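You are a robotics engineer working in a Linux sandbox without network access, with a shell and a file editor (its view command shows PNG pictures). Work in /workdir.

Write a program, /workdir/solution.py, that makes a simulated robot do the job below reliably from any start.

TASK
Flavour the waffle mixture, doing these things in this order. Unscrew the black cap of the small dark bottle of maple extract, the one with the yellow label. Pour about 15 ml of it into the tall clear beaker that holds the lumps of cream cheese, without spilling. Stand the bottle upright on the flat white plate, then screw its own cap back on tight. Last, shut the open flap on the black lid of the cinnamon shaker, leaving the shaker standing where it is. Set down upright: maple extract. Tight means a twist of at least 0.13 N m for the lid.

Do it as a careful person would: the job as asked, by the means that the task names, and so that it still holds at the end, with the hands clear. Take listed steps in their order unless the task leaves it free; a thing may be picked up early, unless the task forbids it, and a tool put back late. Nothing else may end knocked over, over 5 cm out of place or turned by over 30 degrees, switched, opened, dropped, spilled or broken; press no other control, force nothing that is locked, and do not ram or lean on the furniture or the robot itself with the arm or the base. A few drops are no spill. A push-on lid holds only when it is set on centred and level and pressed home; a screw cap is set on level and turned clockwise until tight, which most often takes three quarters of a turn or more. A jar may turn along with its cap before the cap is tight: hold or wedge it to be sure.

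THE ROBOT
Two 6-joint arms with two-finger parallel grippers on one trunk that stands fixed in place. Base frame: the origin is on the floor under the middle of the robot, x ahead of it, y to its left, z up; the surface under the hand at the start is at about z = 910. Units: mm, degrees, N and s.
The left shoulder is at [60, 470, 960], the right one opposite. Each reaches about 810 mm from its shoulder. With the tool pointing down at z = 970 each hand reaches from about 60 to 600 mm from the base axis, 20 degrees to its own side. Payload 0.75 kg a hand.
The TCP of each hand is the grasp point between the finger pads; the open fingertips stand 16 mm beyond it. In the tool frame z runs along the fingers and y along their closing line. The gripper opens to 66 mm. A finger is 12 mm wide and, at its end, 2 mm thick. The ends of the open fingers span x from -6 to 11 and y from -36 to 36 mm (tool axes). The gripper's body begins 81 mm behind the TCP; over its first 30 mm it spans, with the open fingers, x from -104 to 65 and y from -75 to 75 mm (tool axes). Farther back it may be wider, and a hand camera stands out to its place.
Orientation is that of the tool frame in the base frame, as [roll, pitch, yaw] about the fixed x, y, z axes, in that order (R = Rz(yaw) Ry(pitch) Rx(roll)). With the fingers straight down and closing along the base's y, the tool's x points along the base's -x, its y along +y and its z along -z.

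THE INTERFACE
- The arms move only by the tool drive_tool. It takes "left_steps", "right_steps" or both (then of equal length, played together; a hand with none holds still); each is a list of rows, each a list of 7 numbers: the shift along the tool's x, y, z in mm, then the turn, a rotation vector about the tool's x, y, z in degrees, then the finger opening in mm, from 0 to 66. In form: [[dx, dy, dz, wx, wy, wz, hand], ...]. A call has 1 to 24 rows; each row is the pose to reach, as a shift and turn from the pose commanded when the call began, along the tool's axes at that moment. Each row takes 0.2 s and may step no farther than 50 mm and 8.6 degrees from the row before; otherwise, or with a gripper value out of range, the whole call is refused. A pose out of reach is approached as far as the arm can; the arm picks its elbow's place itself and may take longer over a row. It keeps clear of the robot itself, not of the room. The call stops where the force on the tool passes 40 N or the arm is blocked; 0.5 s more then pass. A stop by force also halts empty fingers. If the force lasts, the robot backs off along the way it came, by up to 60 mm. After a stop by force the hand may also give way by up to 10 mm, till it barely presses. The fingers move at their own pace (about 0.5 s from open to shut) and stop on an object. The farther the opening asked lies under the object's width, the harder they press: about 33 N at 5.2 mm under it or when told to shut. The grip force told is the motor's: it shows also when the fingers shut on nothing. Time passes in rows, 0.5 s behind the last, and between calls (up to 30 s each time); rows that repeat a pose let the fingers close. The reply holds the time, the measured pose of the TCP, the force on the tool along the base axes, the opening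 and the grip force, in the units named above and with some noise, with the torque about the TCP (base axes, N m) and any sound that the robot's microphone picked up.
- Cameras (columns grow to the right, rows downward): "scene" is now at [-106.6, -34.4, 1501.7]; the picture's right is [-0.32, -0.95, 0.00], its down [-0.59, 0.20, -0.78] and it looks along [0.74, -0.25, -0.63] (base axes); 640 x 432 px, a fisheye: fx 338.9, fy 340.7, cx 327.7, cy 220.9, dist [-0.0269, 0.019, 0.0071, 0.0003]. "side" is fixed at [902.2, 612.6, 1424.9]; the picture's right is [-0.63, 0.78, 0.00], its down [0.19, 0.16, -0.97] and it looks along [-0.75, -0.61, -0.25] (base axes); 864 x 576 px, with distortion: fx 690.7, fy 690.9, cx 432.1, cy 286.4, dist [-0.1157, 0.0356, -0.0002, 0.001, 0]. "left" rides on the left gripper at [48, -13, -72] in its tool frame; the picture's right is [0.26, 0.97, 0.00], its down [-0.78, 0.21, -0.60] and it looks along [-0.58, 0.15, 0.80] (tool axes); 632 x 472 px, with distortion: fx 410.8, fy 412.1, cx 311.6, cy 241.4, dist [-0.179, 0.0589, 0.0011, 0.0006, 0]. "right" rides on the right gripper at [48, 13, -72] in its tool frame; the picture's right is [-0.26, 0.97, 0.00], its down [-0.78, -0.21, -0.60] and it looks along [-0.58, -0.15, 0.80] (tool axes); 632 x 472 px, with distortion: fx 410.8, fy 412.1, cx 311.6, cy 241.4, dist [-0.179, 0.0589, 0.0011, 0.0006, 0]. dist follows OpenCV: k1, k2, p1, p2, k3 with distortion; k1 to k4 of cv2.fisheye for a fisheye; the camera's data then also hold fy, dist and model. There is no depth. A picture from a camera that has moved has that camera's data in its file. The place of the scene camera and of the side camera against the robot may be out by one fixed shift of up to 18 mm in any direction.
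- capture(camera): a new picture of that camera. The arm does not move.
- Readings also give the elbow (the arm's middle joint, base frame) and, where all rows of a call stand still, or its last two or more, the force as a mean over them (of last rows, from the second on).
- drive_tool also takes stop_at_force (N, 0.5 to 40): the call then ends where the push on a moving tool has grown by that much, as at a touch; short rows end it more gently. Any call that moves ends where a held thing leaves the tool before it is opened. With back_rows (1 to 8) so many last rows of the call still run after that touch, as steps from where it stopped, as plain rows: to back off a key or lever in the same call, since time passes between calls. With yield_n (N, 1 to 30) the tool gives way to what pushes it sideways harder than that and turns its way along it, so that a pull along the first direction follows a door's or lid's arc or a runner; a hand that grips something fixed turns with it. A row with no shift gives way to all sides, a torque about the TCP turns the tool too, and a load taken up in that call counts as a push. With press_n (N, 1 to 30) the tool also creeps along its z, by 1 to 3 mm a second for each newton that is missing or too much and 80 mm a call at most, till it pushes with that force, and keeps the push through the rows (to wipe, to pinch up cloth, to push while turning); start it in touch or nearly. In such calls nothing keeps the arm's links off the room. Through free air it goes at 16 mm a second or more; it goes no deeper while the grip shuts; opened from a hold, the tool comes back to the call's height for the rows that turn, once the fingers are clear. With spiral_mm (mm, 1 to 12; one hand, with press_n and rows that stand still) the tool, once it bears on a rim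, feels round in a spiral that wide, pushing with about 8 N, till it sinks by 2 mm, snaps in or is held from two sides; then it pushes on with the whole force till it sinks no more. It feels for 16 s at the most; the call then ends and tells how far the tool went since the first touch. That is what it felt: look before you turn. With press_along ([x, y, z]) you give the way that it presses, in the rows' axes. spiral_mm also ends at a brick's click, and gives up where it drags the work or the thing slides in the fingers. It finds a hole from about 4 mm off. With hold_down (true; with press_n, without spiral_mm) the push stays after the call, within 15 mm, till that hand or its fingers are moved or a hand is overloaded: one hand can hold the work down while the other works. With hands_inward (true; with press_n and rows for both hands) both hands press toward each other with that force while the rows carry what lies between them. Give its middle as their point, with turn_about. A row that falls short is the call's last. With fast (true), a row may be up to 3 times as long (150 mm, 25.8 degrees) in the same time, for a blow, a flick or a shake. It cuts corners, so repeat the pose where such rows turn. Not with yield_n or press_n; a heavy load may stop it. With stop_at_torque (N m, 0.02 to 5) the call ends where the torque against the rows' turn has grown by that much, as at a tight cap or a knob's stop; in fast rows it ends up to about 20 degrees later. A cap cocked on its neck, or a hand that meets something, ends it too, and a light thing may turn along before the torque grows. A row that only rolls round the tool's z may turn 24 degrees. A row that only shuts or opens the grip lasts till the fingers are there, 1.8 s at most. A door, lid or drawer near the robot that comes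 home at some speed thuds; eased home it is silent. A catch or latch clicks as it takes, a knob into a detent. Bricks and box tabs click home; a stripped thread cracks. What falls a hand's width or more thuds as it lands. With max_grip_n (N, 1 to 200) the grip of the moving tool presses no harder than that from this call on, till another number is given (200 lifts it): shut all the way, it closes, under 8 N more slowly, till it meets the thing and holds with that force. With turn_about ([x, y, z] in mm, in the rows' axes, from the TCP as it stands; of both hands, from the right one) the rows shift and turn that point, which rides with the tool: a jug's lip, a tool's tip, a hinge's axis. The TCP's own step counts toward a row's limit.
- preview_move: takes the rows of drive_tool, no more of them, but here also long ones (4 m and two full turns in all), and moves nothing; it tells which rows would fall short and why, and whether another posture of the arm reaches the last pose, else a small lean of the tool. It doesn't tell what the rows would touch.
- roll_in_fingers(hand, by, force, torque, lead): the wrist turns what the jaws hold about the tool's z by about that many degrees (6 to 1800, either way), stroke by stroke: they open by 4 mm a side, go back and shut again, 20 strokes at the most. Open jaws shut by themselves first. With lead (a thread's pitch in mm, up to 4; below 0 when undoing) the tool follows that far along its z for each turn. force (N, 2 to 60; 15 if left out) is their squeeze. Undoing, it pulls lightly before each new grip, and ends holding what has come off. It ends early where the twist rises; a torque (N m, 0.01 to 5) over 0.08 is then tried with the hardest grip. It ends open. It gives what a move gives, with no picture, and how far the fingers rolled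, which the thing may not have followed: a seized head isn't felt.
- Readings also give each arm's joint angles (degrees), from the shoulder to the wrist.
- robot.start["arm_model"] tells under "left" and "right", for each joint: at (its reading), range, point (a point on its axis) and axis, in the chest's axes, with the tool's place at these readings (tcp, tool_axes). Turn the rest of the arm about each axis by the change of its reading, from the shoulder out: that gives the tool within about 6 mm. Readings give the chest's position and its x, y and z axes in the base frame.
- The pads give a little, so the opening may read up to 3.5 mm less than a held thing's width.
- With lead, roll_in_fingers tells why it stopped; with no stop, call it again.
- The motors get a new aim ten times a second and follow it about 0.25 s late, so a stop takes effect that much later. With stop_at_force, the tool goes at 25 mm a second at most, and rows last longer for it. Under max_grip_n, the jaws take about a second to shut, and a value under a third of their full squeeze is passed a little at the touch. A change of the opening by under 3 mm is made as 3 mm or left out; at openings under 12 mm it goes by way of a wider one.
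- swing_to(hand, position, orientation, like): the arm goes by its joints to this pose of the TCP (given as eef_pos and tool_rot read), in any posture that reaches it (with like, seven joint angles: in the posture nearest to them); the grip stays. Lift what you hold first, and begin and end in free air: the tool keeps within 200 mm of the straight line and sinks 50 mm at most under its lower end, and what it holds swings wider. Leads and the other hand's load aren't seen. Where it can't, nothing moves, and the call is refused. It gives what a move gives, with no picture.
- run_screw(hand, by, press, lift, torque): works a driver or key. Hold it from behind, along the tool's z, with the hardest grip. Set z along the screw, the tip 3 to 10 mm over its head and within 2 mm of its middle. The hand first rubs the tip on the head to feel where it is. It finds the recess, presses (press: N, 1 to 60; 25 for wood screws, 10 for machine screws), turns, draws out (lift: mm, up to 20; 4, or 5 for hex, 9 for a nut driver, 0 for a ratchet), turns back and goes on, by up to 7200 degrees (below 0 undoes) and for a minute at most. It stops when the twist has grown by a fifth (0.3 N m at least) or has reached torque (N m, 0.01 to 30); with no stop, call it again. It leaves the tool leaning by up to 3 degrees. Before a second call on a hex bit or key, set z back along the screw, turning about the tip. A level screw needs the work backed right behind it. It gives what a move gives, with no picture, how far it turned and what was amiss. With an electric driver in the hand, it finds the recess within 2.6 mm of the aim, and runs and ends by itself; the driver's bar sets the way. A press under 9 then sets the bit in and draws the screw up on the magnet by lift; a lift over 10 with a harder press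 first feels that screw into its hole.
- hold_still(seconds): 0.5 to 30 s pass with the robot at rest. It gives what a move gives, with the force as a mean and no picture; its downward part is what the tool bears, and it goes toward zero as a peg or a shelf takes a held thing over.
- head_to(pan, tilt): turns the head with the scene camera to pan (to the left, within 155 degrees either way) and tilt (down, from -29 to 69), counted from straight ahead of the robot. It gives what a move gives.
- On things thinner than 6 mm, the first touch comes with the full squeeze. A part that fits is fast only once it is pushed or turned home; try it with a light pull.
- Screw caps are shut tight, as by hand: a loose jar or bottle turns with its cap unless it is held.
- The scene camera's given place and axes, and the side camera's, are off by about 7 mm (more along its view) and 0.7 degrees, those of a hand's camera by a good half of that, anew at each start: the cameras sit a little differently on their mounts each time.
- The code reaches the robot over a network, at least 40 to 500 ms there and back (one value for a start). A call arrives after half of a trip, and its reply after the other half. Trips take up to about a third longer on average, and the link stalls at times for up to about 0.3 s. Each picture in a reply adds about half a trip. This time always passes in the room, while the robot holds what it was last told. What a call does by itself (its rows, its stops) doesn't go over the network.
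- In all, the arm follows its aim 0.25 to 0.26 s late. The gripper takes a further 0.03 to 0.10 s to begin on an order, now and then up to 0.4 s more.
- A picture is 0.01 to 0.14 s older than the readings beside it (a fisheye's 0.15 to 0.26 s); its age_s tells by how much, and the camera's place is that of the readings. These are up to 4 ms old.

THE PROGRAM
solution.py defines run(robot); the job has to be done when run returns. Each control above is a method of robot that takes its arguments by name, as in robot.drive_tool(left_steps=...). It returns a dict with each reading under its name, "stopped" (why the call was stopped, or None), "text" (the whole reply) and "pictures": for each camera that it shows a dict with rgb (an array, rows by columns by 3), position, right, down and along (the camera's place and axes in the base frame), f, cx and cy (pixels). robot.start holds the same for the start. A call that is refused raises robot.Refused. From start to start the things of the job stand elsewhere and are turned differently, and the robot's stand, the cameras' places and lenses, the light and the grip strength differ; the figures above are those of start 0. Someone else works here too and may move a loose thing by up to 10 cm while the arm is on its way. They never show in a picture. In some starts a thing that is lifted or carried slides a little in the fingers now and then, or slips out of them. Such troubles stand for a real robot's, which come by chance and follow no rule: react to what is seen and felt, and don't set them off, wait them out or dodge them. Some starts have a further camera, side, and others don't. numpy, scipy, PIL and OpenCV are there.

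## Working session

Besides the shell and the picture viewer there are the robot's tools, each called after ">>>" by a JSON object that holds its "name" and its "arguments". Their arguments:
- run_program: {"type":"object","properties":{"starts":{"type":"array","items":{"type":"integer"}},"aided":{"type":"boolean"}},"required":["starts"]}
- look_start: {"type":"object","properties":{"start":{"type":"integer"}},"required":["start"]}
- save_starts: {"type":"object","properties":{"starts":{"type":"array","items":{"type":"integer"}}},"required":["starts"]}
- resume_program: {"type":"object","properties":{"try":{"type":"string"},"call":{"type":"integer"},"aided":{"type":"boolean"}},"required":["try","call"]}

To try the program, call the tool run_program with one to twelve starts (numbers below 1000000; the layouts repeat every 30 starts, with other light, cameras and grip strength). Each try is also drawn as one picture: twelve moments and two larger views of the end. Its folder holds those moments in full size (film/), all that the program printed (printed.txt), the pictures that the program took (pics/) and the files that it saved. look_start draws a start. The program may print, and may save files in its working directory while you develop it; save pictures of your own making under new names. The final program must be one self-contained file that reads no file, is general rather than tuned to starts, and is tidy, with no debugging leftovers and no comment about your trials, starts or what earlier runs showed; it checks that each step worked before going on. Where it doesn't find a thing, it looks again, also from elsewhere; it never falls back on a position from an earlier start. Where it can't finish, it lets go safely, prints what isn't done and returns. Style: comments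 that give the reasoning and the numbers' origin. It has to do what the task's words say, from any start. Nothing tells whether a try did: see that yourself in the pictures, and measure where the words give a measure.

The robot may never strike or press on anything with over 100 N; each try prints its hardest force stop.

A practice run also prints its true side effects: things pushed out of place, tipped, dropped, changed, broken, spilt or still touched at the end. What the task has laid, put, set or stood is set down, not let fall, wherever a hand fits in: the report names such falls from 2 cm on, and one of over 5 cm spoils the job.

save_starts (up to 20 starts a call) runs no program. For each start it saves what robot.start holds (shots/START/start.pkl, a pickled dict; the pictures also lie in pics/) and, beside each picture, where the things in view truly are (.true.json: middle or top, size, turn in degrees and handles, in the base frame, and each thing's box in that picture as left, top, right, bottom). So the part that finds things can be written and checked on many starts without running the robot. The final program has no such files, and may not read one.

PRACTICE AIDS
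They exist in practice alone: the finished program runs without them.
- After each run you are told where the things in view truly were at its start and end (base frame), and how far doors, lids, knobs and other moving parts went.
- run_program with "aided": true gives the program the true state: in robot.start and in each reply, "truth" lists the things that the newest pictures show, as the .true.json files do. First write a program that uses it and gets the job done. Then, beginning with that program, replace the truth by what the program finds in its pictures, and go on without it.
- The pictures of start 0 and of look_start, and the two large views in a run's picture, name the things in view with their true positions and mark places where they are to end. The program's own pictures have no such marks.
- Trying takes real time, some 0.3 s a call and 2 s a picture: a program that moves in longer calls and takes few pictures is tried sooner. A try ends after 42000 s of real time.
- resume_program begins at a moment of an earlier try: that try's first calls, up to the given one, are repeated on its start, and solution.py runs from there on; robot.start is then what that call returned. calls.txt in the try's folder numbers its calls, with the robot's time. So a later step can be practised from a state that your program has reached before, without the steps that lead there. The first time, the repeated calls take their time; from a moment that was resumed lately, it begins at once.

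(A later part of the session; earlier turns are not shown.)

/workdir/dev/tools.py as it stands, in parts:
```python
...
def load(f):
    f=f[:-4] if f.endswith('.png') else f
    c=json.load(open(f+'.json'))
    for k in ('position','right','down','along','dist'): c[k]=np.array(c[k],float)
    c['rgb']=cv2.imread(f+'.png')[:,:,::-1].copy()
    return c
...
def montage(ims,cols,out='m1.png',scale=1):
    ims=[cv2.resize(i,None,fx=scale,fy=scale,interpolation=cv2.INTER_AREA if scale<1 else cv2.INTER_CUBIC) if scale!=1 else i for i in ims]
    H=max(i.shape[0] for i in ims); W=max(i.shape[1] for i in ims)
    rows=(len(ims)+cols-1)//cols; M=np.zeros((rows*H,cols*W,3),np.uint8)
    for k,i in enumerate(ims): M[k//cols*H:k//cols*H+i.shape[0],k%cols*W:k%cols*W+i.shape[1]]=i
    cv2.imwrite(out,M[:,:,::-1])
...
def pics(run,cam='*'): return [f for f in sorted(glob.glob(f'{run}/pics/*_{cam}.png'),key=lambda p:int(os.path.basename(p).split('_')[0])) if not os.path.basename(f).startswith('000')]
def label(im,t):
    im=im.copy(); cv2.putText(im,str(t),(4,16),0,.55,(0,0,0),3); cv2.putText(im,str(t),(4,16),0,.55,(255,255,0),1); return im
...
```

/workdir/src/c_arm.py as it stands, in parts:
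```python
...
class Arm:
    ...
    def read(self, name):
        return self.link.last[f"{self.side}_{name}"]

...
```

```bash
cd /workdir; cat src/c_arm.py
```

```text
# -------------------------------------------------------------------------------------- arms

JOINTS = [0, 1, 3, 4, 5, 6]  # of the seven readings, the third is a joint that these arms lack
OPEN = 66.0
# Spheres (x, y, z, radius) in tool axes round the given gripper body, its camera and the wrist.
HAND = [(0, -52, -101, 25), (0, 52, -101, 25), (0, 0, -105, 30), (-42, 0, -108, 30),
        (-76, 0, -108, 32), (50, 0, -92, 30), (0, 0, -145, 45), (0, 0, -195, 45)]


class Link:
    """The robot, with its newest readings kept at hand."""

    def __init__(self, robot):
        self.robot, self.last = robot, robot.start

    def call(self, name, **arguments):
        reply = getattr(self.robot, name)(**arguments)
        if "clock" in reply:
            self.last = reply
        return reply

    def look(self, camera):
        return View(self.call("capture", camera=camera)["pictures"][camera])


class Arm:
    """One arm. It is commanded in its joints, through rows that follow the joints' path, so that
    the wrist's roll and the elbow never take a surprising way round."""

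    def __init__(self, link, side):
        self.link, self.side = link, side
        model = link.robot.start["arm_model"][side]
        chest = np.array(link.last["chest position"], float)
        chest_axes = np.array(link.last["chest axes"], float)
        self.zero = np.array(model["at"], float)[JOINTS]
        self.limits = np.array(model["range"], float)[JOINTS]
        self.pivots = chest + np.array(model["point"], float)[JOINTS] @ chest_axes
        self.hinges = unit(np.array(model["axis"], float)[JOINTS] @ chest_axes)
        self.tool = (chest + np.array(model["tcp"], float) @ chest_axes,
                     Rotation.from_matrix((np.array(model["tool_axes"], float) @ chest_axes).T).as_matrix())
        self.shoulder = self.pivots[1]
        self.askew = np.zeros(6)  # how far each joint truly stands beyond its reading
        self.order = self.joints  # the joint angles last commanded
        # By how much the order has to lead each joint as its angle falls (row 0) or grows
        # (row 1). Only the shoulder, lifting the arm, sticks by much; the rest is learnt.
        self.lead = np.array([[-0.2, -1.5, -0.3, 0, -0.2, 0], [0.2, 0, 0, 0, 0, 0]])
        self.opening = OPEN  # as last commanded
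        camera = View(link.robot.start["pictures"][side])
        self.eye, self.eye_axes = (camera.eye - self.tcp) @ self.axes, camera.axes @ self.axes
        self.eye_trust = 0.5
        self.load = []  # spheres like HAND, round what the fingers hold

    def read(self, name):
        return self.link.last[f"{self.side}_{name}"]

    @property
    def joints(self):
        """The joint readings, sharpened by the tool's reading, which is the steadier."""
        axes = Rotation.from_euler("xyz", self.read("tool_rot"), degrees=True).as_matrix()
        rough = np.array(self.read("joint angles"))[JOINTS]
        return self.solve(np.array(self.read("eef_pos")), axes, rough, 4, 10)[0] + self.askew

    @property
    def tcp(self):
        return self.forward(self.joints)[0]

    @property
    def axes(self):
        return self.forward(self.joints)[1]

    @property
    def gap(self):
        return self.read("finger_gap")

    def azimuth(self, point):
        return bearing(point - self.shoulder)

    def look(self):
        """The camera is up to 10 mm off its given place. The open fingers, which it has in view,
        tell by how much, as soon as they stand out against something pale."""
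        view, tcp, axes = self.link.look(self.side), self.tcp, self.axes
        view.eye, view.axes = tcp + axes @ self.eye, self.eye_axes @ axes.T
        if self.gap > OPEN - 2 and self.eye_trust < 0.93:
            offset, score = view.finger_offset(tcp, axes, self.gap)
            if score > self.eye_trust:
                self.eye, self.eye_trust = self.eye - offset, score
                view.eye = tcp + axes @ self.eye
        view.hide_fingers(tcp, axes, self.gap)
        return view

    def in_hand(self, thing):
        return Found((thing.foot - self.tcp) @ self.axes, thing.axis @ self.axes, thing.score)

    def in_room(self, thing):
        return Found(self.tcp + self.axes @ thing.foot, self.axes @ thing.axis, thing.score)

    def plumb(self, standing):
        """What stands on the counter is upright, so its seeming lean is the wrist's unread one.
        Takes that into account from now on, and gives the thing's place anew."""
        seen, hinges = self.in_hand(standing), self.forward(self.joints)[3]
        change = np.zeros(6)
        change[3:5] = np.linalg.lstsq(hinges[3:5, :2].T, vector(between(standing.axis, UP))[:2], rcond=0.3)[0]
        self.askew, self.order = self.askew + change, self.order + change
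        return self.in_room(seen)

    def forward(self, joints):
        """The tool's place and axes, and each joint's pivot and hinge, for one posture or many."""
        steps = matrix((self.hinges * (joints - self.zero)[..., None]).reshape(-1, 3))
        steps = np.moveaxis(steps.reshape(joints.shape + (3, 3)), -3, 0)
        turn, shift, pivots, hinges = np.eye(3), 0.0, [], []
        for pivot, hinge, step in zip(self.pivots, self.hinges, steps):
            shift = shift + turn @ pivot
            turn = turn @ step
            pivots.append(shift + 0 * turn[..., 0])
            hinges.append(turn @ hinge)
            shift = shift - turn @ pivot
        return turn @ self.tool[0] + shift, turn @ self.tool[1], np.stack(pivots, -2), np.stack(hinges, -2)

    def solve(self, tcp, axes, joints, rounds=40, damping=4, lever=200, free=1):
        """Damped least squares from the given joints, of which only the free ones move.
        A radian of the tool's turn counts as lever mm; 200 is the hand's length."""
        for _ in range(rounds):
            place, turn, pivots, hinges = self.forward(joints)
            error = np.r_[tcp - place, lever * np.radians(vector(axes @ turn.T))]
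            if norm(error) < 0.02:
                break
            slopes = np.vstack([np.cross(hinges, place - pivots).T, lever * hinges.T]) * free
            step = np.degrees(slopes.T @ np.linalg.solve(slopes @ slopes.T + damping ** 2 * np.eye(6), error))
            joints = joints + step / max(1, np.abs(step).max() / 20)
        return joints, norm(error)

    def posture(self, tcp, axes, near=None):
        """Elbow-up joint angles for a pose, with the wrist nearest to near's; None if out of reach."""
        near = self.order if near is None else near
        wrist = tcp - 200 * axes[:, 2]
        turn = self.zero[0] + self.hinges[0, 2] * self.azimuth(wrist)
        joints, error = self.solve(tcp, axes, np.array([turn, 0, 95, 0, near[4], near[5]]))
        if abs(joints[5]) > 174:
            joints[5] -= math.copysign(360, joints[5])
        # The elbow is straight at 11 degrees; near that the arm cannot correct its sag.
        usable = (np.all((joints > self.limits[:, 0] + 1) & (joints < self.limits[:, 1] - 1))
                  and joints[2] > 24 and abs(joints[3]) < 80)
        return joints if error < 0.5 and usable else None

    def needed(self, tcp, axes, near=None):
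        joints = self.posture(tcp, axes, near)
        if joints is None:
            raise Trouble(f"the {self.side} hand cannot reach {np.round(tcp).tolist()}")
        return joints

    def clearance(self, joints, obstacles):
        """Least distance of forearm, hand and load from upright cylinders (x, y, radius, top)."""
        tcp, axes, pivots, _ = self.forward(np.atleast_2d(joints))
        fingers = [(2, side * (self.gap / 2 + 0.8 * radius - 4), z, radius) for side in (-1, 1)
                   for z, radius in ((8, 10), (-14, 14), (-40, 18), (-66, 22))]
        local = np.array(fingers + HAND + self.load, float)
        forearm = [pivots[:, [4]] + share * (pivots[:, [2]] - pivots[:, [4]]) for share in (0.2, 0.4, 0.6)]
        centres = np.concatenate([tcp[:, None] + local[:, :3] @ axes.transpose(0, 2, 1), *forearm], 1)
        obstacles = np.array(obstacles, float)
        aside = np.linalg.norm(centres[..., None, :2] - obstacles[:, :2], axis=-1) - obstacles[:, 2]
        above = centres[..., None, 2] - obstacles[:, 3]
        distance = np.where((aside > 0) & (above > 0), np.hypot(aside, above), np.maximum(aside, above))
        return (distance.min(-1) - np.r_[local[:, 3], 45, 45, 45]).min(-1)

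    def drive(self, *waypoints, speed=150.0, turn=40.0, rest=0, **options):
        """Command a path through joint waypoints; speed in mm/s, turn in degrees/s."""
        path = [self.order]
        for goal in waypoints:
            places, turns = self.forward(np.linspace(path[-1], goal, 9))[:2]
            seconds = 8 * max(np.linalg.norm(np.diff(places, axis=0), axis=1).max() / speed,
                              np.linalg.norm(vector(turns[:-1].transpose(0, 2, 1) @ turns[1:]), axis=1).max() / turn)
            path += list(np.linspace(path[-1], goal, max(1, math.ceil(seconds / 0.2)) + 1)[1:])
        path = np.array(path[1:] + [path[-1]] * rest)
        for first in range(0, len(path), 24):
            tcp, axes = self.forward(self.order - self.askew)[:2]
            places, turns = self.forward(path[first:first + 24] - self.askew)[:2]
            rows = np.column_stack([(places - tcp) @ axes, vector(axes.T @ turns), np.full(len(places), self.opening)])
            reply = self.link.call("drive_tool", **{f"{self.side}_steps": rows.tolist()}, **options)
            self.order = path[first:first + 24][-1]
            if reply["stopped"] or "out of reach" in reply["text"]:
                self.order = self.joints
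                return False
        return True

    def move(self, *waypoints, **how):
        """Drive through free air, with the order leading each joint by what its friction needs."""
        now = self.joints
        change = waypoints[-1] - (now, *waypoints)[-2]
        way, moving = ((change > 0).astype(int), np.arange(6)), np.abs(change) > 0.02
        lead = np.where(moving, self.lead[way], self.order - now)
        if not self.drive(*(joints + lead for joints in waypoints), **how):
            raise Trouble(f"the {self.side} arm was stopped on its way")
        self.lead[way] += moving * np.clip(self.order - self.joints - self.lead[way], -0.6, 0.6)

    def swing(self, joints):
        """For moves that straighten the wrist on the way, where rows would stall."""
        tcp, axes = self.forward(joints - self.askew)[:2]
        reply = self.link.call("swing_to", hand=self.side, position=tcp.tolist(),
                               orientation=Rotation.from_matrix(axes).as_euler("xyz", degrees=True).tolist(),
                               like=np.insert(joints - self.askew, 2, 0).tolist())
        self.order = self.joints if reply["stopped"] else np.array(joints)
        if reply["stopped"]:
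            raise Trouble(f"the {self.side} arm was stopped on its way")

    def go(self, tcp, axes, within=4.0, **how):
        """Along a straight line to a pose nearby, and on to within so many mm of it."""
        start, joints, goal = self.tcp, self.joints, self.needed(tcp, axes)
        shares = np.linspace(0, 1, 2 + int(norm(tcp - start) / 60))[1:]
        on_way = joints + shares[:, None] * (goal - joints)
        self.move(*(self.solve(start + share * (tcp - start), self.forward(guess)[1], guess)[0]
                    for share, guess in zip(shares, on_way)), **how)
        self.trim(tcp, axes, within)

    def trim(self, tcp, axes, within):
        """The shoulder sticks too much for small steps, so these are left to the other joints and
        the last millimetres to the wrist, at the cost of a slight lean."""
        for _ in range(5):
            miss = tcp - self.tcp
            if norm(miss[:2]) < within and abs(miss[2]) < max(within, 2):
                break
            if norm(miss) > 5:
                self.move(self.solve(tcp, axes, self.joints)[0])
            else:
                arm = norm(miss[:2]) > 2.5 or abs(miss[2]) > max(within, 2)
                self.move(self.solve(tcp, axes, self.joints, 3, lever=40, free=[arm, 0, arm, 1, 1, 1])[0])

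    def travel(self, goal, obstacles, speed=150.0):
        """To a posture, 35 mm clear of everything where the two ends leave that much: the places
        of things and the hand's own are each good to about 15 mm."""
        start = self.joints

        def judge(vias):
            points = np.array([start, *vias, goal])
            path = np.concatenate([np.linspace(a, b, 16) for a, b in zip(points, points[1:])])
            clear = self.clearance(path, obstacles)
            strides = np.linalg.norm(np.diff(self.forward(path)[0], axis=0), axis=1)
            lawful = np.all((vias > self.limits[:, 0] + 1) & (vias < self.limits[:, 1] - 1) & (vias[:, [2]] > 24))
            return strides @ (1 + np.maximum(35 - clear[1:], 0) ** 2 / 20) if lawful else np.inf, clear

        vias = np.linspace(start, goal, 4)[1:3]
        cost, clear = judge(vias)
        enough = min(35, clear[0], clear[-1])
        direct = clear.min() > enough - 1
        random = np.random.default_rng(0)
        for spread in [] if direct else np.geomspace(25, 2, 300):
            # The wrist undoes what shoulder and elbow add to the pitch, so a load stays upright.
            a, b, c = random.normal(0, spread, (3, 2)) * (random.random(2) < 0.7)
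            other = vias + np.column_stack([a, b, c, 0 * a, -b - c, 0 * a])
            if (verdict := judge(other))[0] < cost:
                vias, (cost, clear) = other, verdict
        if clear.min() < min(15, enough - 5):
            raise Trouble(f"the {self.side} hand finds no clear way")
        route = [goal] if direct else [*vias, goal]
        if all(start[4] * joints[4] > 0 for joints in route):
            self.move(*route, speed=speed)
        else:
            for joints in route:
                self.swing(joints)

    def shift(self, offset, roll=0.0, **how):
        """Change the order as it stands, with no regard to friction: for moves in contact."""
        tcp, axes = self.forward(self.order)[:2]
        return self.drive(self.solve(tcp + offset, axes, self.order)[0] + self.rolled(roll), **how)

    def rolled(self, angle):
        """The change of the joints that rolls the tool about its z."""
        return np.r_[np.zeros(5), angle * np.sign(self.hinges[5] @ self.tool[1][:, 2])]

    def roll_to(self, joint_angle):
        self.drive(np.r_[self.order[:5], joint_angle], turn=110)

    def lower(self, most, by_shoulder=False):
        """Go on downward till something bears the hand, which then falls behind its order.
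        5 mm behind are about 6 N, and more than a free joint's scatter. The shoulder alone
        moves the hand on a slight arc, but without the other joints' sideways scatter."""
        tcp, axes = self.forward(self.order)[:2]
        step = self.solve(tcp - UP, axes, self.order)[0] - self.order
        if by_shoulder:
            step = np.array([0, math.degrees(1 / norm(flat(tcp - self.shoulder))), 0, 0, 0, 0])
        height = self.tcp[2]
        for ordered in range(3, int(most) + 8, 3):
            self.drive(self.order + 3 * step)
            behind = ordered - (height - self.tcp[2])
            if behind > 5:
                self.drive(self.order - (behind - 2) * step)
                return True
        return False

    def set_fingers(self, opening):
        self.opening = opening
        self.drive(self.order, rest=2)
        if opening:
            self.load = []

    def holds(self, width):
        """The pads give, so the reading is up to 3.5 mm short; the rest is for a slanted grip."""
        return width - 6 < self.gap < width + 2
```

```bash
cd /workdir; cat src/d_job.py; cat dev/x2.py dev/hooks.py dev/build.py
```

```text
# --------------------------------------------------------------------------------------- job

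# Each thing with the least score that it has in the scene camera's pictures.
THINGS = {"bottle": (CAPPED, 0.35), "beaker": (BEAKER, 0.35), "plate": (PLATE, 0.45), "shaker": (SHAKER, 0.45)}
HEAD = (-8.0, 47.0)  # pan and tilt that take in all that the arms can reach
CAP_WIDTH, NECK_WIDTH = 23.0, 17.5
TOP_GRIP = 93.0  # TCP over the bottle's foot: the 16 mm of pad beyond it then span cap or neck
BODY_GRIP = 30.0  # the same for the left hand, which has to leave room for the right one
# The hands meet between the shoulders and short of the counter, where nothing can be in the way.
STATION = np.array([110.0, -40.0, 1085.0])
CARRY = 1090.0  # TCP height at which a hanging bottle clears what lies on the counter
# What lies about on the counter, as one vast cylinder: its side is the nearest that the edge comes.
CLUTTER = (9200.0, 0.0, 9000.0, COUNTER + 55)
WOUND, UNWOUND = 165.0, -165.0  # the right wrist's roll at either end of a stroke


class Job:
    def __init__(self, robot):
        self.link = Link(robot)
        self.left, self.right = Arm(self.link, "left"), Arm(self.link, "right")
        self.home = {arm: arm.order for arm in (self.left, self.right)}
        self.seen = {}  # where the scene camera last saw each thing's foot
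        self.bias = np.zeros(3)  # from there to where the right hand finds it
        self.spot = None  # a bare place on the counter

    # ---- finding things

    def place(self, name):
        return self.seen[name] + self.bias

    def sight(self, view, name):
        shape, least = THINGS[name]
        shoulder, reach = (self.right.shoulder, 640) if name == "plate" else (np.zeros(3), 760)
        found = view.find(shape, [450, -80, COUNTER], 560, lean=0.5, rise=0, allowed=lambda feet: (
            (feet[:, 0] > 200) & (np.linalg.norm((feet - shoulder)[:, :2], axis=1) < reach)))
        if found.score > least:
            self.seen[name] = at_height(found.foot, COUNTER)
        return found.score > least

    def survey(self, *needed):
        """Look for all things; for those needed, again with the head turned if they don't show."""
        view = self.link.look("scene")
        missing = [name for name in THINGS if not self.sight(view, name) and name in needed]
        for pan, tilt in ((0, 0), (20, 5), (-20, -8)) if missing else ():
            self.link.call("head_to", pan=HEAD[0] + pan, tilt=HEAD[1] + tilt)
            self.link.call("hold_still", seconds=0.5)
            other = self.link.look("scene")
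            missing = [name for name in missing if not self.sight(other, name)]
        if missing:
            raise Trouble(f"cannot find the {missing[0]}")
        return view

    def tall_things(self):
        return [(*self.place("beaker")[:2], BEAKER_RADIUS, COUNTER + BEAKER_HEIGHT),
                (*self.place("shaker")[:2], SHAKER_RADIUS, COUNTER + SHAKER_HEIGHT + FLAP_LENGTH)]

    def travel(self, arm, tcp, axes, near=None, also=(), **how):
        arm.travel(arm.needed(tcp, axes, near), [CLUTTER, *self.tall_things(), *also], **how)

    def bare_spot(self, view):
        """The place in easy reach of the right hand with the most plain, pale counter round it.
        The spot chosen before stays while it has room for the open fingers."""
        x, y = np.meshgrid(np.arange(150, 700, 4.0), np.arange(-850, -50, 4.0))
        grid = np.stack([x, y, np.full_like(x, COUNTER)], -1)
        light = np.nan_to_num(view.at(view.light, grid - self.bias))
        plain = (light > 0.5) & (cv2.morphologyEx(light, cv2.MORPH_GRADIENT, np.ones((3, 3))) < 0.07)
        room = 4 * cv2.distanceTransform(np.pad(plain, 1).astype(np.uint8), cv2.DIST_L2, 5)[1:-1, 1:-1]
        # The rolling gripper sweeps 128 mm; it has to miss the beaker and a bottle on the plate.
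        for name, berth in (("plate", 130), ("beaker", 170), ("shaker", 140)):
            room = np.minimum(room, np.linalg.norm(grid - self.place(name), axis=-1) - berth)
        if self.spot is None or room.flat[np.argmin(np.linalg.norm(grid - self.spot, axis=-1))] < 35:
            reach = np.linalg.norm((grid - self.right.shoulder)[..., :2], axis=-1)
            remote = np.abs(reach - 380) + 0.3 * np.linalg.norm(grid - self.place("plate"), axis=-1)
            worth = np.where((reach > 320) & (reach < 485), np.minimum(room, 80) - 0.05 * remote, 0)
            if worth.max() < 20:
                raise Trouble("no bare place on the counter")
            self.spot = grid.reshape(-1, 3)[np.argmax(worth)]
        return self.spot

    # ---- the bottle in the right hand

    def down(self, point, roll=0.0):
        return aim(self.right.azimuth(point), 90, roll)

    def grasp_poses(self, foot, axes):
        """Two poses to look from, on the camera's side, the grasp, and the lift. The middle of the
        pads, 8 mm beyond the TCP, meets the same height however the tool is pitched."""
        grasp = foot + UP * (TOP_GRIP - 8) - 8 * axes[:, 2]
        lifted = at_height(grasp + 30 * unit(flat(self.right.shoulder - foot)), CARRY)
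        return [grasp + axes @ [30, 0, -95], grasp + axes @ [10, 0, -45], grasp, lifted]

    def choose_grasp(self, foot):
        """Straight down if it can be; else pitched and turned as little as reach and room ask."""
        arm, options = self.right, []
        ways = ([(90, 0, roll) for roll in range(-135, 136, 45)]
                + [(pitch, swerve, 0) for pitch in (75, 60, 45) for swerve in range(-60, 61, 15)])
        for pitch, swerve, roll in ways:
            axes = aim(arm.azimuth(foot) + swerve, pitch, roll)
            postures = [arm.posture(tcp, axes, self.home[arm]) for tcp in self.grasp_poses(foot, axes)]
            if all(joints is not None and joints[2] > 36 and joints[4] > 15 for joints in postures):
                room = arm.clearance(np.array(postures), self.tall_things()).min()
                awkward = (90 - pitch) / 5 + (abs(swerve) + abs(roll) / 3) / 15
                options.append((min(room, 35) - awkward, room, axes))
        _, room, axes = max(options, key=lambda option: option[0], default=(0, 0, None))
        if room < 5:
            raise Trouble("no room or reach to take the bottle")
        return axes

    def close_in(self):
        """Bring the open fingers round the cap, looking before each step; None if it is lost."""
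        arm = self.right
        for _ in range(4):
            foot = self.place("bottle")
            axes = self.choose_grasp(foot)
            self.travel(arm, self.grasp_poses(foot, axes)[0], axes, self.home[arm],
                        [(*foot[:2], BOTTLE_RADIUS, COUNTER + CAPPED_HEIGHT)])
            in_sight = self.sight(self.link.look("scene"), "bottle")
            if norm(self.place("bottle") - foot) > 15:
                continue
            found = arm.look().find(CAPPED, foot, 50, rise=20)
            if found.score < 0.15:
                return None
            found = arm.plumb(found)
            if in_sight:  # both cameras saw it at once, so their difference holds for all things
                self.bias = flat(found.foot - self.seen["bottle"])
            self.seen["bottle"] = at_height(found.foot, COUNTER) - self.bias
            if norm(flat(found.foot - foot)) < 15:
                break
        else:
            return None
        for step, within in ((1, 3), (2, 1.5), (2, 1.5)):
            tcp = self.grasp_poses(found.foot, axes)[step]
            if norm(tcp - arm.tcp) < 2.5:
                break
            arm.go(tcp, axes, within, speed=80)
            found = arm.look().find(CAPPED, found.foot, 12)
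            if found.score < 0.15:
                return None
            found = arm.plumb(found)
        return found

    def pick_bottle(self):
        """Lift the capped bottle by its cap; tells whether the hand points straight down."""
        arm = self.right
        for _ in range(4):
            self.survey("bottle")
            found = self.close_in()
            if found:
                arm.set_fingers(0)
            if found and arm.holds(CAP_WIDTH):
                self.hang(found)
                away = unit(flat(found.foot - self.place("beaker")))
                arm.go(arm.tcp + 20 * UP + 5 * away, arm.axes, within=10, speed=50)
                arm.go(self.grasp_poses(at_height(found.foot, COUNTER), arm.axes)[3], arm.axes, within=10, speed=80)
                if arm.holds(CAP_WIDTH):
                    return arm.axes[2, 2] < -0.99
            arm.set_fingers(OPEN)
            arm.go(arm.tcp + arm.axes @ [10, 0, -45], arm.axes, within=10)
            arm.travel(self.home[arm], [CLUTTER, *self.tall_things()])
        raise Trouble("cannot get hold of the bottle")

    def hang(self, bottle):
        self.hanging = self.right.in_hand(bottle)
        self.right.load = [(*self.hanging.point(height), 24) for height in (18, 48)]

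    def set_down(self, spot, look_again):
        """Stand what the right hand holds on a spot, which look_again() tells anew from above it."""
        arm = self.right

        def pose(height):
            axes = self.down(spot) @ between(self.hanging.axis, -UP)
            return spot + UP * height - axes @ self.hanging.foot, axes

        for _ in range(4):
            height = next((h for h in range(90, 30, -10) if arm.posture(*pose(h)) is not None), 30)
            self.travel(arm, *pose(height), speed=120)
            spot, before = look_again(), spot
            if norm(spot - before) < 30:
                break
        else:
            raise Trouble("the place to set down on keeps changing")
        arm.go(*pose(20), speed=80)  # the hand is truly up to 12 mm lower than it reads
        if not arm.lower(40):
            raise Trouble("found no ground to set down on")
        stood = arm.in_room(self.hanging).foot
        arm.set_fingers(arm.gap + 14)
        return stood

    def set_aside(self):
        return self.set_down(self.spot, lambda: self.bare_spot(self.survey()))

    def withdraw(self, distance=45.0):
        arm = self.right
        arm.go(arm.tcp - distance * arm.axes[:, 2], arm.axes, within=10, speed=80)
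        arm.set_fingers(OPEN)

    def fetch_bottle(self):
        """Unscrewing is a roll of the wrist, so the cap has to be held from straight above.
        A bottle that allows only a slanted grip is first moved to a better place."""
        self.link.call("head_to", pan=HEAD[0], tilt=HEAD[1])
        self.link.call("hold_still", seconds=0.5)
        self.bare_spot(self.survey(*THINGS))
        for _ in range(3):
            if self.pick_bottle():
                return
            self.set_aside()
            self.withdraw(80)
        raise Trouble("cannot take the bottle from above")

    # ---- two hands at the station

    def hand_to_left(self):
        left, right = self.left, self.right
        self.travel(right, STATION, self.down(STATION, WOUND), speed=120)
        bottle = right.in_room(self.hanging)
        axes = aim(left.azimuth(STATION), 0)
        # The wrist bends up for a level hand so near the shoulder. The arm turns first, folded.
        ready = left.needed(bottle.point(BODY_GRIP) - 100 * axes[:, 2], axes, np.array([0, 0, 0, 0, -45, 0]))
        left.travel(np.r_[ready[0], self.home[left][1:]], [CLUTTER, *self.tall_things()])
        left.swing(ready)
        for back, reach in ((50, 35), (0, 12), (0, 8)):
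            bottle = left.look().find(LABELLED, bottle.foot, reach, bottle.axis, lean=4, rise=reach)
            if bottle.score < 0.2:
                raise Trouble("the left hand cannot see the bottle")
            level = between(UP, bottle.axis) @ axes
            left.go(bottle.point(BODY_GRIP) - back * level[:, 2], level, within=4 if back else 2, speed=80)
        left.set_fingers(0)
        if not left.holds(2 * BOTTLE_RADIUS):
            raise Trouble("the left hand has missed the bottle")
        left.load = [(-height, 0, 0, 22) for height in (-12, 15, 42)]

    def unscrew(self):
        left, right = self.left, self.right
        for _ in range(4):
            right.shift(2 * UP, UNWOUND - right.order[5], turn=50)
            self.station = {arm: arm.joints for arm in (left, right)}
            # A cap that is off lets the hands part; one still on its thread takes the bottle along.
            apart, order = right.tcp[2] - left.tcp[2], right.order
            right.go(right.tcp + 22 * UP, right.axes, within=30, speed=30)
            if right.tcp[2] - left.tcp[2] > apart + 13 and right.holds(CAP_WIDTH):
                self.hanging, right.load = Found(17 * UP, -UP, 1.0), [(0, 0, 8, 14)]
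                return
            right.drive(order, speed=30)
            right.set_fingers(CAP_WIDTH + 15)
            right.roll_to(WOUND)
            right.set_fingers(0)
        raise Trouble("the cap does not come off")

    def park_cap(self):
        self.right.go(self.right.tcp + 30 * UP, self.right.axes, within=10)
        self.cap = self.set_aside()
        self.withdraw(90)
def x2(job):
    left,right=job.left,job.right
    held=left.look().find(LABELLED,left.tcp+left.axes[:,0]*BODY_GRIP,10,-left.axes[:,0],lean=5); H=left.in_hand(held); print(H.foot,H.axis)
    job.survey('beaker'); K=job.place('beaker'); az=right.azimuth(K)
    job.travel(right,at_height(K-200*heading(az),1080),aim(az,48))
    v=right.look(); bk=v.find(BEAKER,K,50,lean=2,rise=20); print(tru('mixing beaker'))
    a=left.azimuth(K); P=at_height(K+66*heading(a+90),1160); a=left.azimuth(P)
    left.go(left.tcp+UP*110,left.axes,within=10,speed=100)
    pitch=next(p for p in (30,20,10) if left.posture(P,aim(a,p),np.array([0,0,0,0,30,0])) is not None)
    job.travel(left,P,aim(a,pitch),np.array([0,0,0,0,30,0])); show(left)
    left.go(P,aim(a,pitch,35),within=4); show(left)
    v=right.look(); g=left.in_room(H); b=v.find(LABELLED,g.foot,45,g.axis,lean=5,rise=30); bk=v.find(BEAKER,bk.foot,15,lean=2,rise=15)
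    print('axis',b.axis*57.3,g.axis*57.3,tru())
    P=P+flat(bk.point(190)-K)-flat(b.point(30)-g.point(30)); left.go(P,aim(a,pitch,35),within=3); show(left)
    v=right.look(); g=left.in_room(H); b=v.find(LABELLED,g.foot,45,g.axis,lean=5,rise=30); print(tru())
    right.go(bk.foot-170*heading(az)+UP*65,aim(az,52),within=5); show(right)
    v=right.look(); bk=v.find(BEAKER,bk.foot,15,lean=2,rise=15)
    for roll in range(50,116,3):
        left.drive(left.order+left.rolled(roll-35 if roll==50 else 3),turn=20,rest=5); v=right.look(); v.find(CAP,bk.foot,0.1)
        print('roll',roll,'tilt %.1f'%math.degrees(math.acos(left.in_room(H).axis[2])),DEV['t'])
        if roll in (71,92): job.link.look('scene'); print(tru())

# ======== development harness
import pickle, base64, time as _time, traceback
np.set_printoptions(precision=1,suppress=True,linewidth=200)
_LOG=open('log.txt','w'); _print=print
def print(*a,**k): _print(*a,file=_LOG,flush=True)
DEV=dict(n=0,truth={},pic=None)
_call=Link.call
def _c(self,name,**kw):
    r=_call(self,name,**kw); DEV['n']+=1
    if 'clock' in r: DEV['t']=r['clock']
    for t in r.get('truth',[]) or []: DEV['truth'][t['name']]=t
    if r.get('stopped'): print('   STOP',DEV['n'],r['stopped'])
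    for l in r['text'].split('\n'):
        if name!='capture' and not l.startswith(('left_','right_','clock','chest','head')) and l.strip() and 'joints allow' not in l: print('    >',DEV['n'],l[:200])
    if name=='capture': DEV['pic']=(DEV['n'],kw['camera'])
    if 'clock' in r: CALLS.append((DEV['n'],name,{k:v for k,v in r.items() if k not in('pictures','text','truth')}))
    return r
CALLS=[]
Link.call=_c
SHAPES={id(v):k for k,v in list(globals().items()) if isinstance(v,Shape)}
FINDS=[]
_find=View.find
def _f(self,shape,centre,reach,*a,**k):
    f=_find(self,shape,centre,reach,*a,**k)
    FINDS.append((DEV['pic'],SHAPES.get(id(shape)),np.array(centre),f.foot,f.axis,f.score))
    if DEV['pic'][1]!='scene' or VERBOSE: print('   find',DEV['pic'],SHAPES.get(id(shape)),'%.2f'%f.score,f.foot,'d',f.foot-centre,'lean',f.axis[:2]*57.3)
    return f
View.find=_f
def tru(*names):
    T=DEV['truth']; out=[]
    for n in names or ('maple extract bottle','lid'):
        if n in T: out.append('%s %s y%s t%s'%(n[:6],T[n]['centre'],T[n].get('yaw'),T[n].get('tilt')))
    if 'lid' in T and 'maple extract bottle' in T: out.append('rel %d'%((T['lid']['yaw']-T['maple extract bottle']['yaw']+180)%360-180))
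    return ' | '.join(out)
def show(a,tag=''): print('  ',tag,DEV['n'],a.side,a.tcp,'q',a.joints,'lead',a.order-a.joints,'gap',a.gap,'F',a.read('force'),'T',a.read('wrist_torque')[2])
_sf=Arm.set_fingers
def _s(self,o): _sf(self,o); show(self,'fingers %d'%o)
Arm.set_fingers=_s
def freeze(job):
    def enc(v):
        if isinstance(v,Arm): return ('@arm',v.side)
        if isinstance(v,Found): return ('@found',v.foot,v.axis,v.score)
        if isinstance(v,dict): return {enc(k):enc(x) for k,x in v.items()}
        return v
    return dict(job={k:enc(v) for k,v in job.__dict__.items() if k not in('link','left','right')},
        arms={a.side:{k:enc(v) for k,v in a.__dict__.items() if k!='link'} for a in (job.left,job.right)},last={k:v for k,v in job.link.last.items() if k not in('pictures','truth')},n=DEV['n'])
def thaw(robot,st):
    job=Job.__new__(Job); job.link=Link(robot)
    if 'clock' not in robot.start: job.link.last=st['last']
    def dec(v):
        if isinstance(v,tuple) and len(v) and isinstance(v[0],str) and v[0]=='@arm': return getattr(job,v[1])
        if isinstance(v,tuple) and len(v) and isinstance(v[0],str) and v[0]=='@found': return Found(*v[1:])
        if isinstance(v,dict): return {dec(k):dec(x) for k,x in v.items()}
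        return v
    for s,d in st['arms'].items():
        a=Arm.__new__(Arm); a.__dict__.update({k:dec(v) for k,v in d.items()}); a.link=job.link; setattr(job,s,a)
    job.__dict__.update({k:dec(v) for k,v in st['job'].items()}); DEV['n']=st['n']
    return job
def run(robot):
    job=thaw(robot,pickle.loads(base64.b64decode(STATE))) if STATE else Job(robot)
    try:
        for name in PLAN:
            t=_time.time()
            (getattr(job,name) if hasattr(job,name) else lambda: globals()[name](job))()
            print('==',name,'call',DEV['n'],'t',DEV.get('t'),'real %d'%(_time.time()-t),tru())
            pickle.dump(freeze(job),open('state_%s.pkl'%name,'wb'))
    except Exception:
        print(traceback.format_exc()[-900:]); _print(traceback.format_exc()[-300:]); show(job.left); show(job.right)
        for c in ('scene','left','right'): job.link.look(c)
    pickle.dump((CALLS,FINDS),open('log.pkl','wb'))
# usage: build.py step,step,... [run:step to resume after] [extra.py]
import sys,glob,base64,pickle
src=''.join(open(f).read() for f in sorted(glob.glob('/workdir/src/[a-z]_*.py')))
if len(sys.argv)<2: open('/workdir/solution.py','w').write(src); print('final',src.count('\n')); sys.exit()
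state=''; extra=''; verbose=False
for a in sys.argv[2:]:
    if a.endswith('.py'): extra+=open(a).read()
    elif a=='-v': verbose=True
    else:
        r,s=a.split(':'); f=glob.glob(f'/workdir/runs/{r}*/state_{s}.pkl')[0]; b=open(f,'rb').read(); state=base64.b64encode(b).decode(); print('resume',f.split('/')[3],'call',pickle.loads(b)['n'])
open('/workdir/solution.py','w').write(src+open('/workdir/dev/hooks.py').read()+f'\nVERBOSE={verbose}\nPLAN={sys.argv[1].split(",")!r}\nSTATE={state!r}\n'+extra)
```

```bash
cd /workdir; cat dev/t17.py dev/mont.py dev/fake.py dev/tools.py; ls runs/023_start8 runs/023_start8/pics | head -120; tail -50 runs/023_start8/log.txt
```

```text
exec(open('/workdir/dev/fake.py').read())
run=_g.glob('/workdir/runs/'+sys.argv[1]+'*')[0]; fs=pics(run,'right')[-27:]
montage([label(load(f)['rgb'],os.path.basename(f)) for f in (fs[2],fs[-12])],2,'m1.png')
tl=[l.split()[3] for l in open(run+'/log.txt') if l.startswith('roll')]
ims=[label(crop(load(f)['rgb'],(int(sys.argv[2]),int(sys.argv[3])),85,300,55)[0],t) for f,t in zip(fs[-22:],tl)][2:]
montage(ims,5,'m2.png')
import sys; sys.path.insert(0,'/workdir/dev')
from tools import *
run=sys.argv[1]
run=lastrun(int(run)) if run.startswith('-') else glob.glob(f'/workdir/runs/{int(run):03d}_*')[0]
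cam=sys.argv[2] if len(sys.argv)>2 else '*'
cols=int(sys.argv[3]) if len(sys.argv)>3 else 3
sc=float(sys.argv[4]) if len(sys.argv)>4 else .7
fs=pics(run,cam)
if len(sys.argv)>5: fs=eval('fs['+sys.argv[5]+']') if ':' in sys.argv[5] else [f for f in fs if int(os.path.basename(f).split('_')[0]) in eval('['+sys.argv[5]+']')]
ims=[]
for f in fs:
    im=load(f)['rgb']; s=sc*632/im.shape[1]
    ims.append(label(cv2.resize(im,None,fx=s,fy=s,interpolation=cv2.INTER_AREA if s<1 else cv2.INTER_CUBIC),os.path.basename(f)[:-4]))
montage(ims,cols,'/workdir/m1.png'); print(run,len(fs))
import sys,pickle; sys.path.insert(0,'/workdir/dev')
from tools import *
import glob as _g
def source(): return ''.join(open(f).read() for f in sorted(_g.glob('/workdir/src/[a-z]_*.py')))
exec(source())
np.set_printoptions(precision=1,suppress=True,linewidth=200)
class Fake:
    def __init__(s,n): s.start=pickle.load(open(f'/workdir/shots/{n}/start.pkl','rb'))
def shots(run,side):
    """(call number, View, tcp, axes, gap) of each hand picture that a find used"""
    run=_g.glob(f'/workdir/runs/{run}*')[0]; C,F=pickle.load(open(run+'/log.pkl','rb'))
    for f in pics(run,side):
        c=load(f); p0,R0=handpose(c,side)
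        def pose(r): return np.array(r[side+'_eef_pos']),Rotation.from_euler('xyz',r[side+'_tool_rot'],degrees=True).as_matrix(),r[side+'_finger_gap']
        ns=sorted({x[0][0] for x in F if x[0][1]==side})
        cand=[(n,pose([r for m,_,r in C if m<n][-1])) for n in ns if any(m<n for m,_,_ in C)]
        n,(p,R,g)=min(cand,key=lambda x:norm(x[1][0]-p0)+100*norm(x[1][1]-R0))
        if norm(p-p0)<5: yield n,View(c),p,R,g,f
import json,glob,os,cv2,numpy as np,pickle
def load(f):
    f=f[:-4] if f.endswith('.png') else f
    c=json.load(open(f+'.json'))
    for k in ('position','right','down','along','dist'): c[k]=np.array(c[k],float)
    c['rgb']=cv2.imread(f+'.png')[:,:,::-1].copy()
    return c
def proj(c,P):
    P=np.atleast_2d(P)-c['position']; x,y,z=P@c['right'],P@c['down'],P@c['along']
    k=c['dist']
    if c['model']=='fisheye':
        r=np.hypot(x,y); t=np.arctan2(r,z); d=t*(1+k[0]*t**2+k[1]*t**4+k[2]*t**6+k[3]*t**8)/np.maximum(r,1e-9); a,b=x*d,y*d
    else:
        x,y=x/z,y/z; r=x*x+y*y; g=1+k[0]*r+k[1]*r*r+k[4]*r**3
        a=x*g+2*k[2]*x*y+k[3]*(r+2*x*x); b=y*g+k[2]*(r+2*y*y)+2*k[3]*x*y
    return np.stack([c['f']*a+c['cx'],c['fy']*b+c['cy']],-1)
def circle(c,r,n=48):
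    t=np.linspace(0,2*np.pi,n); return np.array(c)+r*np.stack([np.cos(t),np.sin(t),0*t],1)
def draw(im,uv,col=(0,255,0),s=1):
    for p in uv:
        if np.all(np.abs(p)<5000): cv2.circle(im,(int(round((p[0]+.5)*s-.5)),int(round((p[1]+.5)*s-.5))),1 if s>1 else 0,col,-1)
def montage(ims,cols,out='m1.png',scale=1):
    ims=[cv2.resize(i,None,fx=scale,fy=scale,interpolation=cv2.INTER_AREA if scale<1 else cv2.INTER_CUBIC) if scale!=1 else i for i in ims]
    H=max(i.shape[0] for i in ims); W=max(i.shape[1] for i in ims)
    rows=(len(ims)+cols-1)//cols; M=np.zeros((rows*H,cols*W,3),np.uint8)
    for k,i in enumerate(ims): M[k//cols*H:k//cols*H+i.shape[0],k%cols*W:k%cols*W+i.shape[1]]=i
    cv2.imwrite(out,M[:,:,::-1])
def lastrun(k=-1): return sorted(glob.glob('/workdir/runs/*'),key=lambda p:int(os.path.basename(p).split('_')[0]))[k]
def pics(run,cam='*'): return [f for f in sorted(glob.glob(f'{run}/pics/*_{cam}.png'),key=lambda p:int(os.path.basename(p).split('_')[0])) if not os.path.basename(f).startswith('000')]
def label(im,t):
    im=im.copy(); cv2.putText(im,str(t),(4,16),0,.55,(0,0,0),3); cv2.putText(im,str(t),(4,16),0,.55,(255,255,0),1); return im
def truths(s):
    T={}
    for f in glob.glob(f'/workdir/shots/{s}/pics/*.true.json'):
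        for t in json.load(open(f))['things']: T[t['name']]=t
    return T
def crop(im,m,hw,size,hh=None):
    hh=hh or hw; s=size/2/hw; o=np.array(m)-[hw,hh]
    return cv2.warpAffine(im,np.array([[s,0,(.5-o[0])*s-.5],[0,s,(.5-o[1])*s-.5]]),(size,int(size*hh/hw)),flags=cv2.INTER_CUBIC),o,s
def overlay(v,shape,f,size=500,gamma=1,dots=True,pad=10):
    fr=v.frame(f.foot,f.axis); X,N,K=shape.outline(*(fr@(v.eye-f.foot))[::2]); uv,n=v.lay(f.foot+X@fr,N@fr)
    st=v.edges(uv,n,K,1.6); u=np.clip(uv,[-50,-50],[700,520])
    m=(u.max(0)+u.min(0))/2; hw=np.ptp(u,axis=0).max()/2+pad
    im,o,s=crop(((np.asarray(v.camera['rgb'])/255.)**gamma*255).astype(np.uint8),m,hw,size)
    if dots:
        draw(im,(uv-o)[st>.4],(0,255,0),max(s,1.01)); draw(im,(uv-o)[st<=.4],(255,0,0),max(s,1.01)); draw(im,(uv-o)[np.isnan(st)],(0,100,255),max(s,1.01))
    return label(im,'%.2f'%f.score)
def handpose(c,side):
    # tool pose from the camera's nominal mounting
    s=1 if side=='right' else -1
    A=np.array([[-.26*s,.966,0],[-.776,-.208*s,-.596],[-.576,-.154*s,.803]]); U,_,V=np.linalg.svd(A); A=U@V
    R=np.array([c['right'],c['down'],c['along']]).T@A
    return c['position']-R@np.array([48,13*s,-72.]),R
runs/023_start8:
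calls.txt
film
film.png
log.pkl
log.txt
pics
printed.txt
solution.py
state_fetch_bottle.pkl
state_hand_to_left.pkl
state_park_cap.pkl
state_unscrew.pkl
state_x2.pkl

runs/023_start8/pics:
000_left.json
000_left.png
000_right.json
000_right.png
000_scene.json
000_scene.png
000_side.json
000_side.png
003_scene.json
003_scene.png
004_scene.json
004_scene.png
008_scene.json
008_scene.png
009_right.json
009_right.png
012_scene.json
012_scene.png
013_right.json
013_right.png
017_right.json
017_right.png
019_right.json
019_right.png
021_right.json
021_right.png
029_scene.json
029_scene.png
049_scene.json
049_scene.png
051_scene.json
051_scene.png
052_right.json
052_right.png
055_scene.json
055_scene.png
056_right.json
056_right.png
058_right.json
058_right.png
061_right.json
061_right.png
072_left.json
072_left.png
075_left.json
075_left.png
077_left.json
077_left.png
090_scene.json
090_scene.png
107_left.json
107_left.png
108_scene.json
108_scene.png
110_right.json
110_right.png
117_right.json
117_right.png
121_right.json
121_right.png
123_right.json
123_right.png
125_right.json
125_right.png
128_right.json
128_right.png
130_right.json
130_right.png
132_right.json
132_right.png
134_right.json
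134_right.png
136_right.json
136_right.png
139_right.json
139_right.png
141_right.json
141_right.png
142_scene.json
142_scene.png
144_right.json
144_right.png
146_right.json
146_right.png
148_right.json
148_right.png
150_right.json
150_right.png
153_right.json
153_right.png
155_right.json
155_right.png
157_right.json
157_right.png
158_scene.json
158_scene.png
160_right.json
160_right.png
162_right.json
162_right.png
164_right.json
164_right.png
166_right.json
166_right.png
maple  [495.0, 79.0, 1175.0] y177.0 t47 | lid [413.0, -617.0, 919.0] y-155.0 t0 | rel 28
    101 right [ 353.8 -102.2  980.1] q [ 51.6   2.4 111.2  -1.2  28.2   2.2] lead [ 0.2  0.3 -0.8  1.  -0.1 -0.4] gap 66.0 F [-7.5, -10.3, -0.4] T 0.05
   find (102, 'right') BEAKER 0.84 [460.7  32.4 912.6] d [ 1.8  2.  -1.7] lean [-0.3 -0.5]
   find (104, 'right') CAP 0.00 [460.7  32.4 912.6] d [0. 0. 0.] lean [0. 0.]
roll 50 tilt 57.0 173.1
   find (106, 'right') CAP 0.00 [460.7  32.4 912.6] d [0. 0. 0.] lean [0. 0.]
roll 53 tilt 59.5 175.3
   find (108, 'right') CAP 0.00 [460.7  32.4 912.6] d [0. 0. 0.] lean [0. 0.]
roll 56 tilt 61.8 177.4
   find (110, 'right') CAP 0.00 [460.7  32.4 912.6] d [0. 0. 0.] lean [0. 0.]
roll 59 tilt 64.2 179.7
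   find (112, 'right') CAP 0.00 [460.7  32.4 912.6] d [0. 0. 0.] lean [0. 0.]
roll 62 tilt 66.8 181.9
   find (114, 'right') CAP 0.00 [460.7  32.4 912.6] d [0. 0. 0.] lean [0. 0.]
roll 65 tilt 69.3 184.2
   find (116, 'right') CAP 0.00 [460.7  32.4 912.6] d [0. 0. 0.] lean [0. 0.]
roll 68 tilt 71.8 186.4
   find (118, 'right') CAP 0.00 [460.7  32.4 912.6] d [0. 0. 0.] lean [0. 0.]
roll 71 tilt 74.3 188.7
maple  [489.0, 80.0, 1179.0] y151.0 t76 | lid [413.0, -617.0, 919.0] y-155.0 t0 | rel 54
   find (121, 'right') CAP 0.00 [460.7  32.4 912.6] d [0. 0. 0.] lean [0. 0.]
roll 74 tilt 77.2 191.1
   find (123, 'right') CAP 0.00 [460.7  32.4 912.6] d [0. 0. 0.] lean [0. 0.]
roll 77 tilt 79.5 193.4
   find (125, 'right') CAP 0.00 [460.7  32.4 912.6] d [0. 0. 0.] lean [0. 0.]
roll 80 tilt 82.2 195.7
   find (127, 'right') CAP 0.00 [460.7  32.4 912.6] d [0. 0. 0.] lean [0. 0.]
roll 83 tilt 84.7 197.8
   find (129, 'right') CAP 0.00 [460.7  32.4 912.6] d [0. 0. 0.] lean [0. 0.]
roll 86 tilt 87.3 200.1
   find (131, 'right') CAP 0.00 [460.7  32.4 912.6] d [0. 0. 0.] lean [0. 0.]
roll 89 tilt 89.7 202.4
   find (133, 'right') CAP 0.00 [460.7  32.4 912.6] d [0. 0. 0.] lean [0. 0.]
roll 92 tilt 92.3 204.8
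maple  [486.0, 82.0, 1177.0] y133.0 t95 | lid [413.0, -617.0, 919.0] y-155.0 t0 | rel 72
   find (136, 'right') CAP 0.00 [460.7  32.4 912.6] d [0. 0. 0.] lean [0. 0.]
roll 95 tilt 95.3 207.2
   find (138, 'right') CAP 0.00 [460.7  32.4 912.6] d [0. 0. 0.] lean [0. 0.]
roll 98 tilt 97.8 209.5
   find (140, 'right') CAP 0.00 [460.7  32.4 912.6] d [0. 0. 0.] lean [0. 0.]
roll 101 tilt 100.6 211.8
   find (142, 'right') CAP 0.00 [460.7  32.4 912.6] d [0. 0. 0.] lean [0. 0.]
roll 104 tilt 103.3 214.2
   find (144, 'right') CAP 0.00 [460.7  32.4 912.6] d [0. 0. 0.] lean [0. 0.]
roll 107 tilt 105.6 216.5
   find (146, 'right') CAP 0.00 [460.7  32.4 912.6] d [0. 0. 0.] lean [0. 0.]
roll 110 tilt 108.7 218.7
   find (148, 'right') CAP 0.00 [460.7  32.4 912.6] d [0. 0. 0.] lean [0. 0.]
roll 113 tilt 110.7 221.0
== x2 call 148 t 221.0 real 1328 maple  [485.0, 84.0, 1175.0] y115.0 t113 | lid [413.0, -617.0, 919.0] y-155.0 t0 | rel 90
```

View /workdir/start0/pics/000_scene.png

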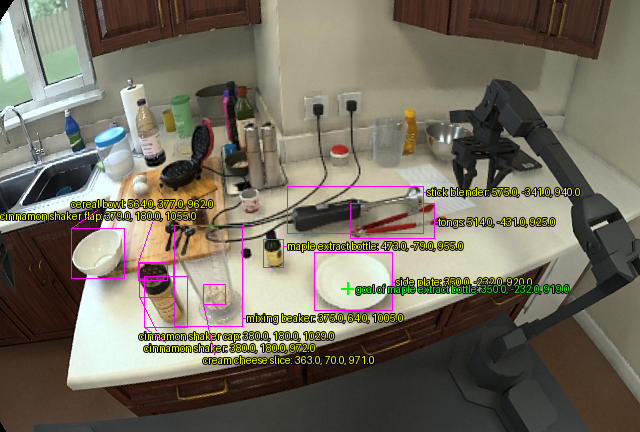

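```bash
cd /workdir; cat > dev/t18.py <<'E'
exec(open('/workdir/dev/fake.py').read())
run=_g.glob('/workdir/runs/'+sys.argv[1]+'*')[0]; fs=pics(run,'right')[-22:]
tl=[l.split()[3] for l in open(run+'/log.txt') if l.startswith('roll')]
montage([label(load(f)['rgb'][::-1,::-1],t) for f,t in [(fs[i],tl[i]) for i in eval(sys.argv[2])]],2,'m1.png')
E
python3 dev/t18.py 023_start8 "[0,13,17,21]"; cp m1.png m2.png; python3 dev/t18.py 023_start11 "[0,13,17,21]"
```

```text
(no output)
```

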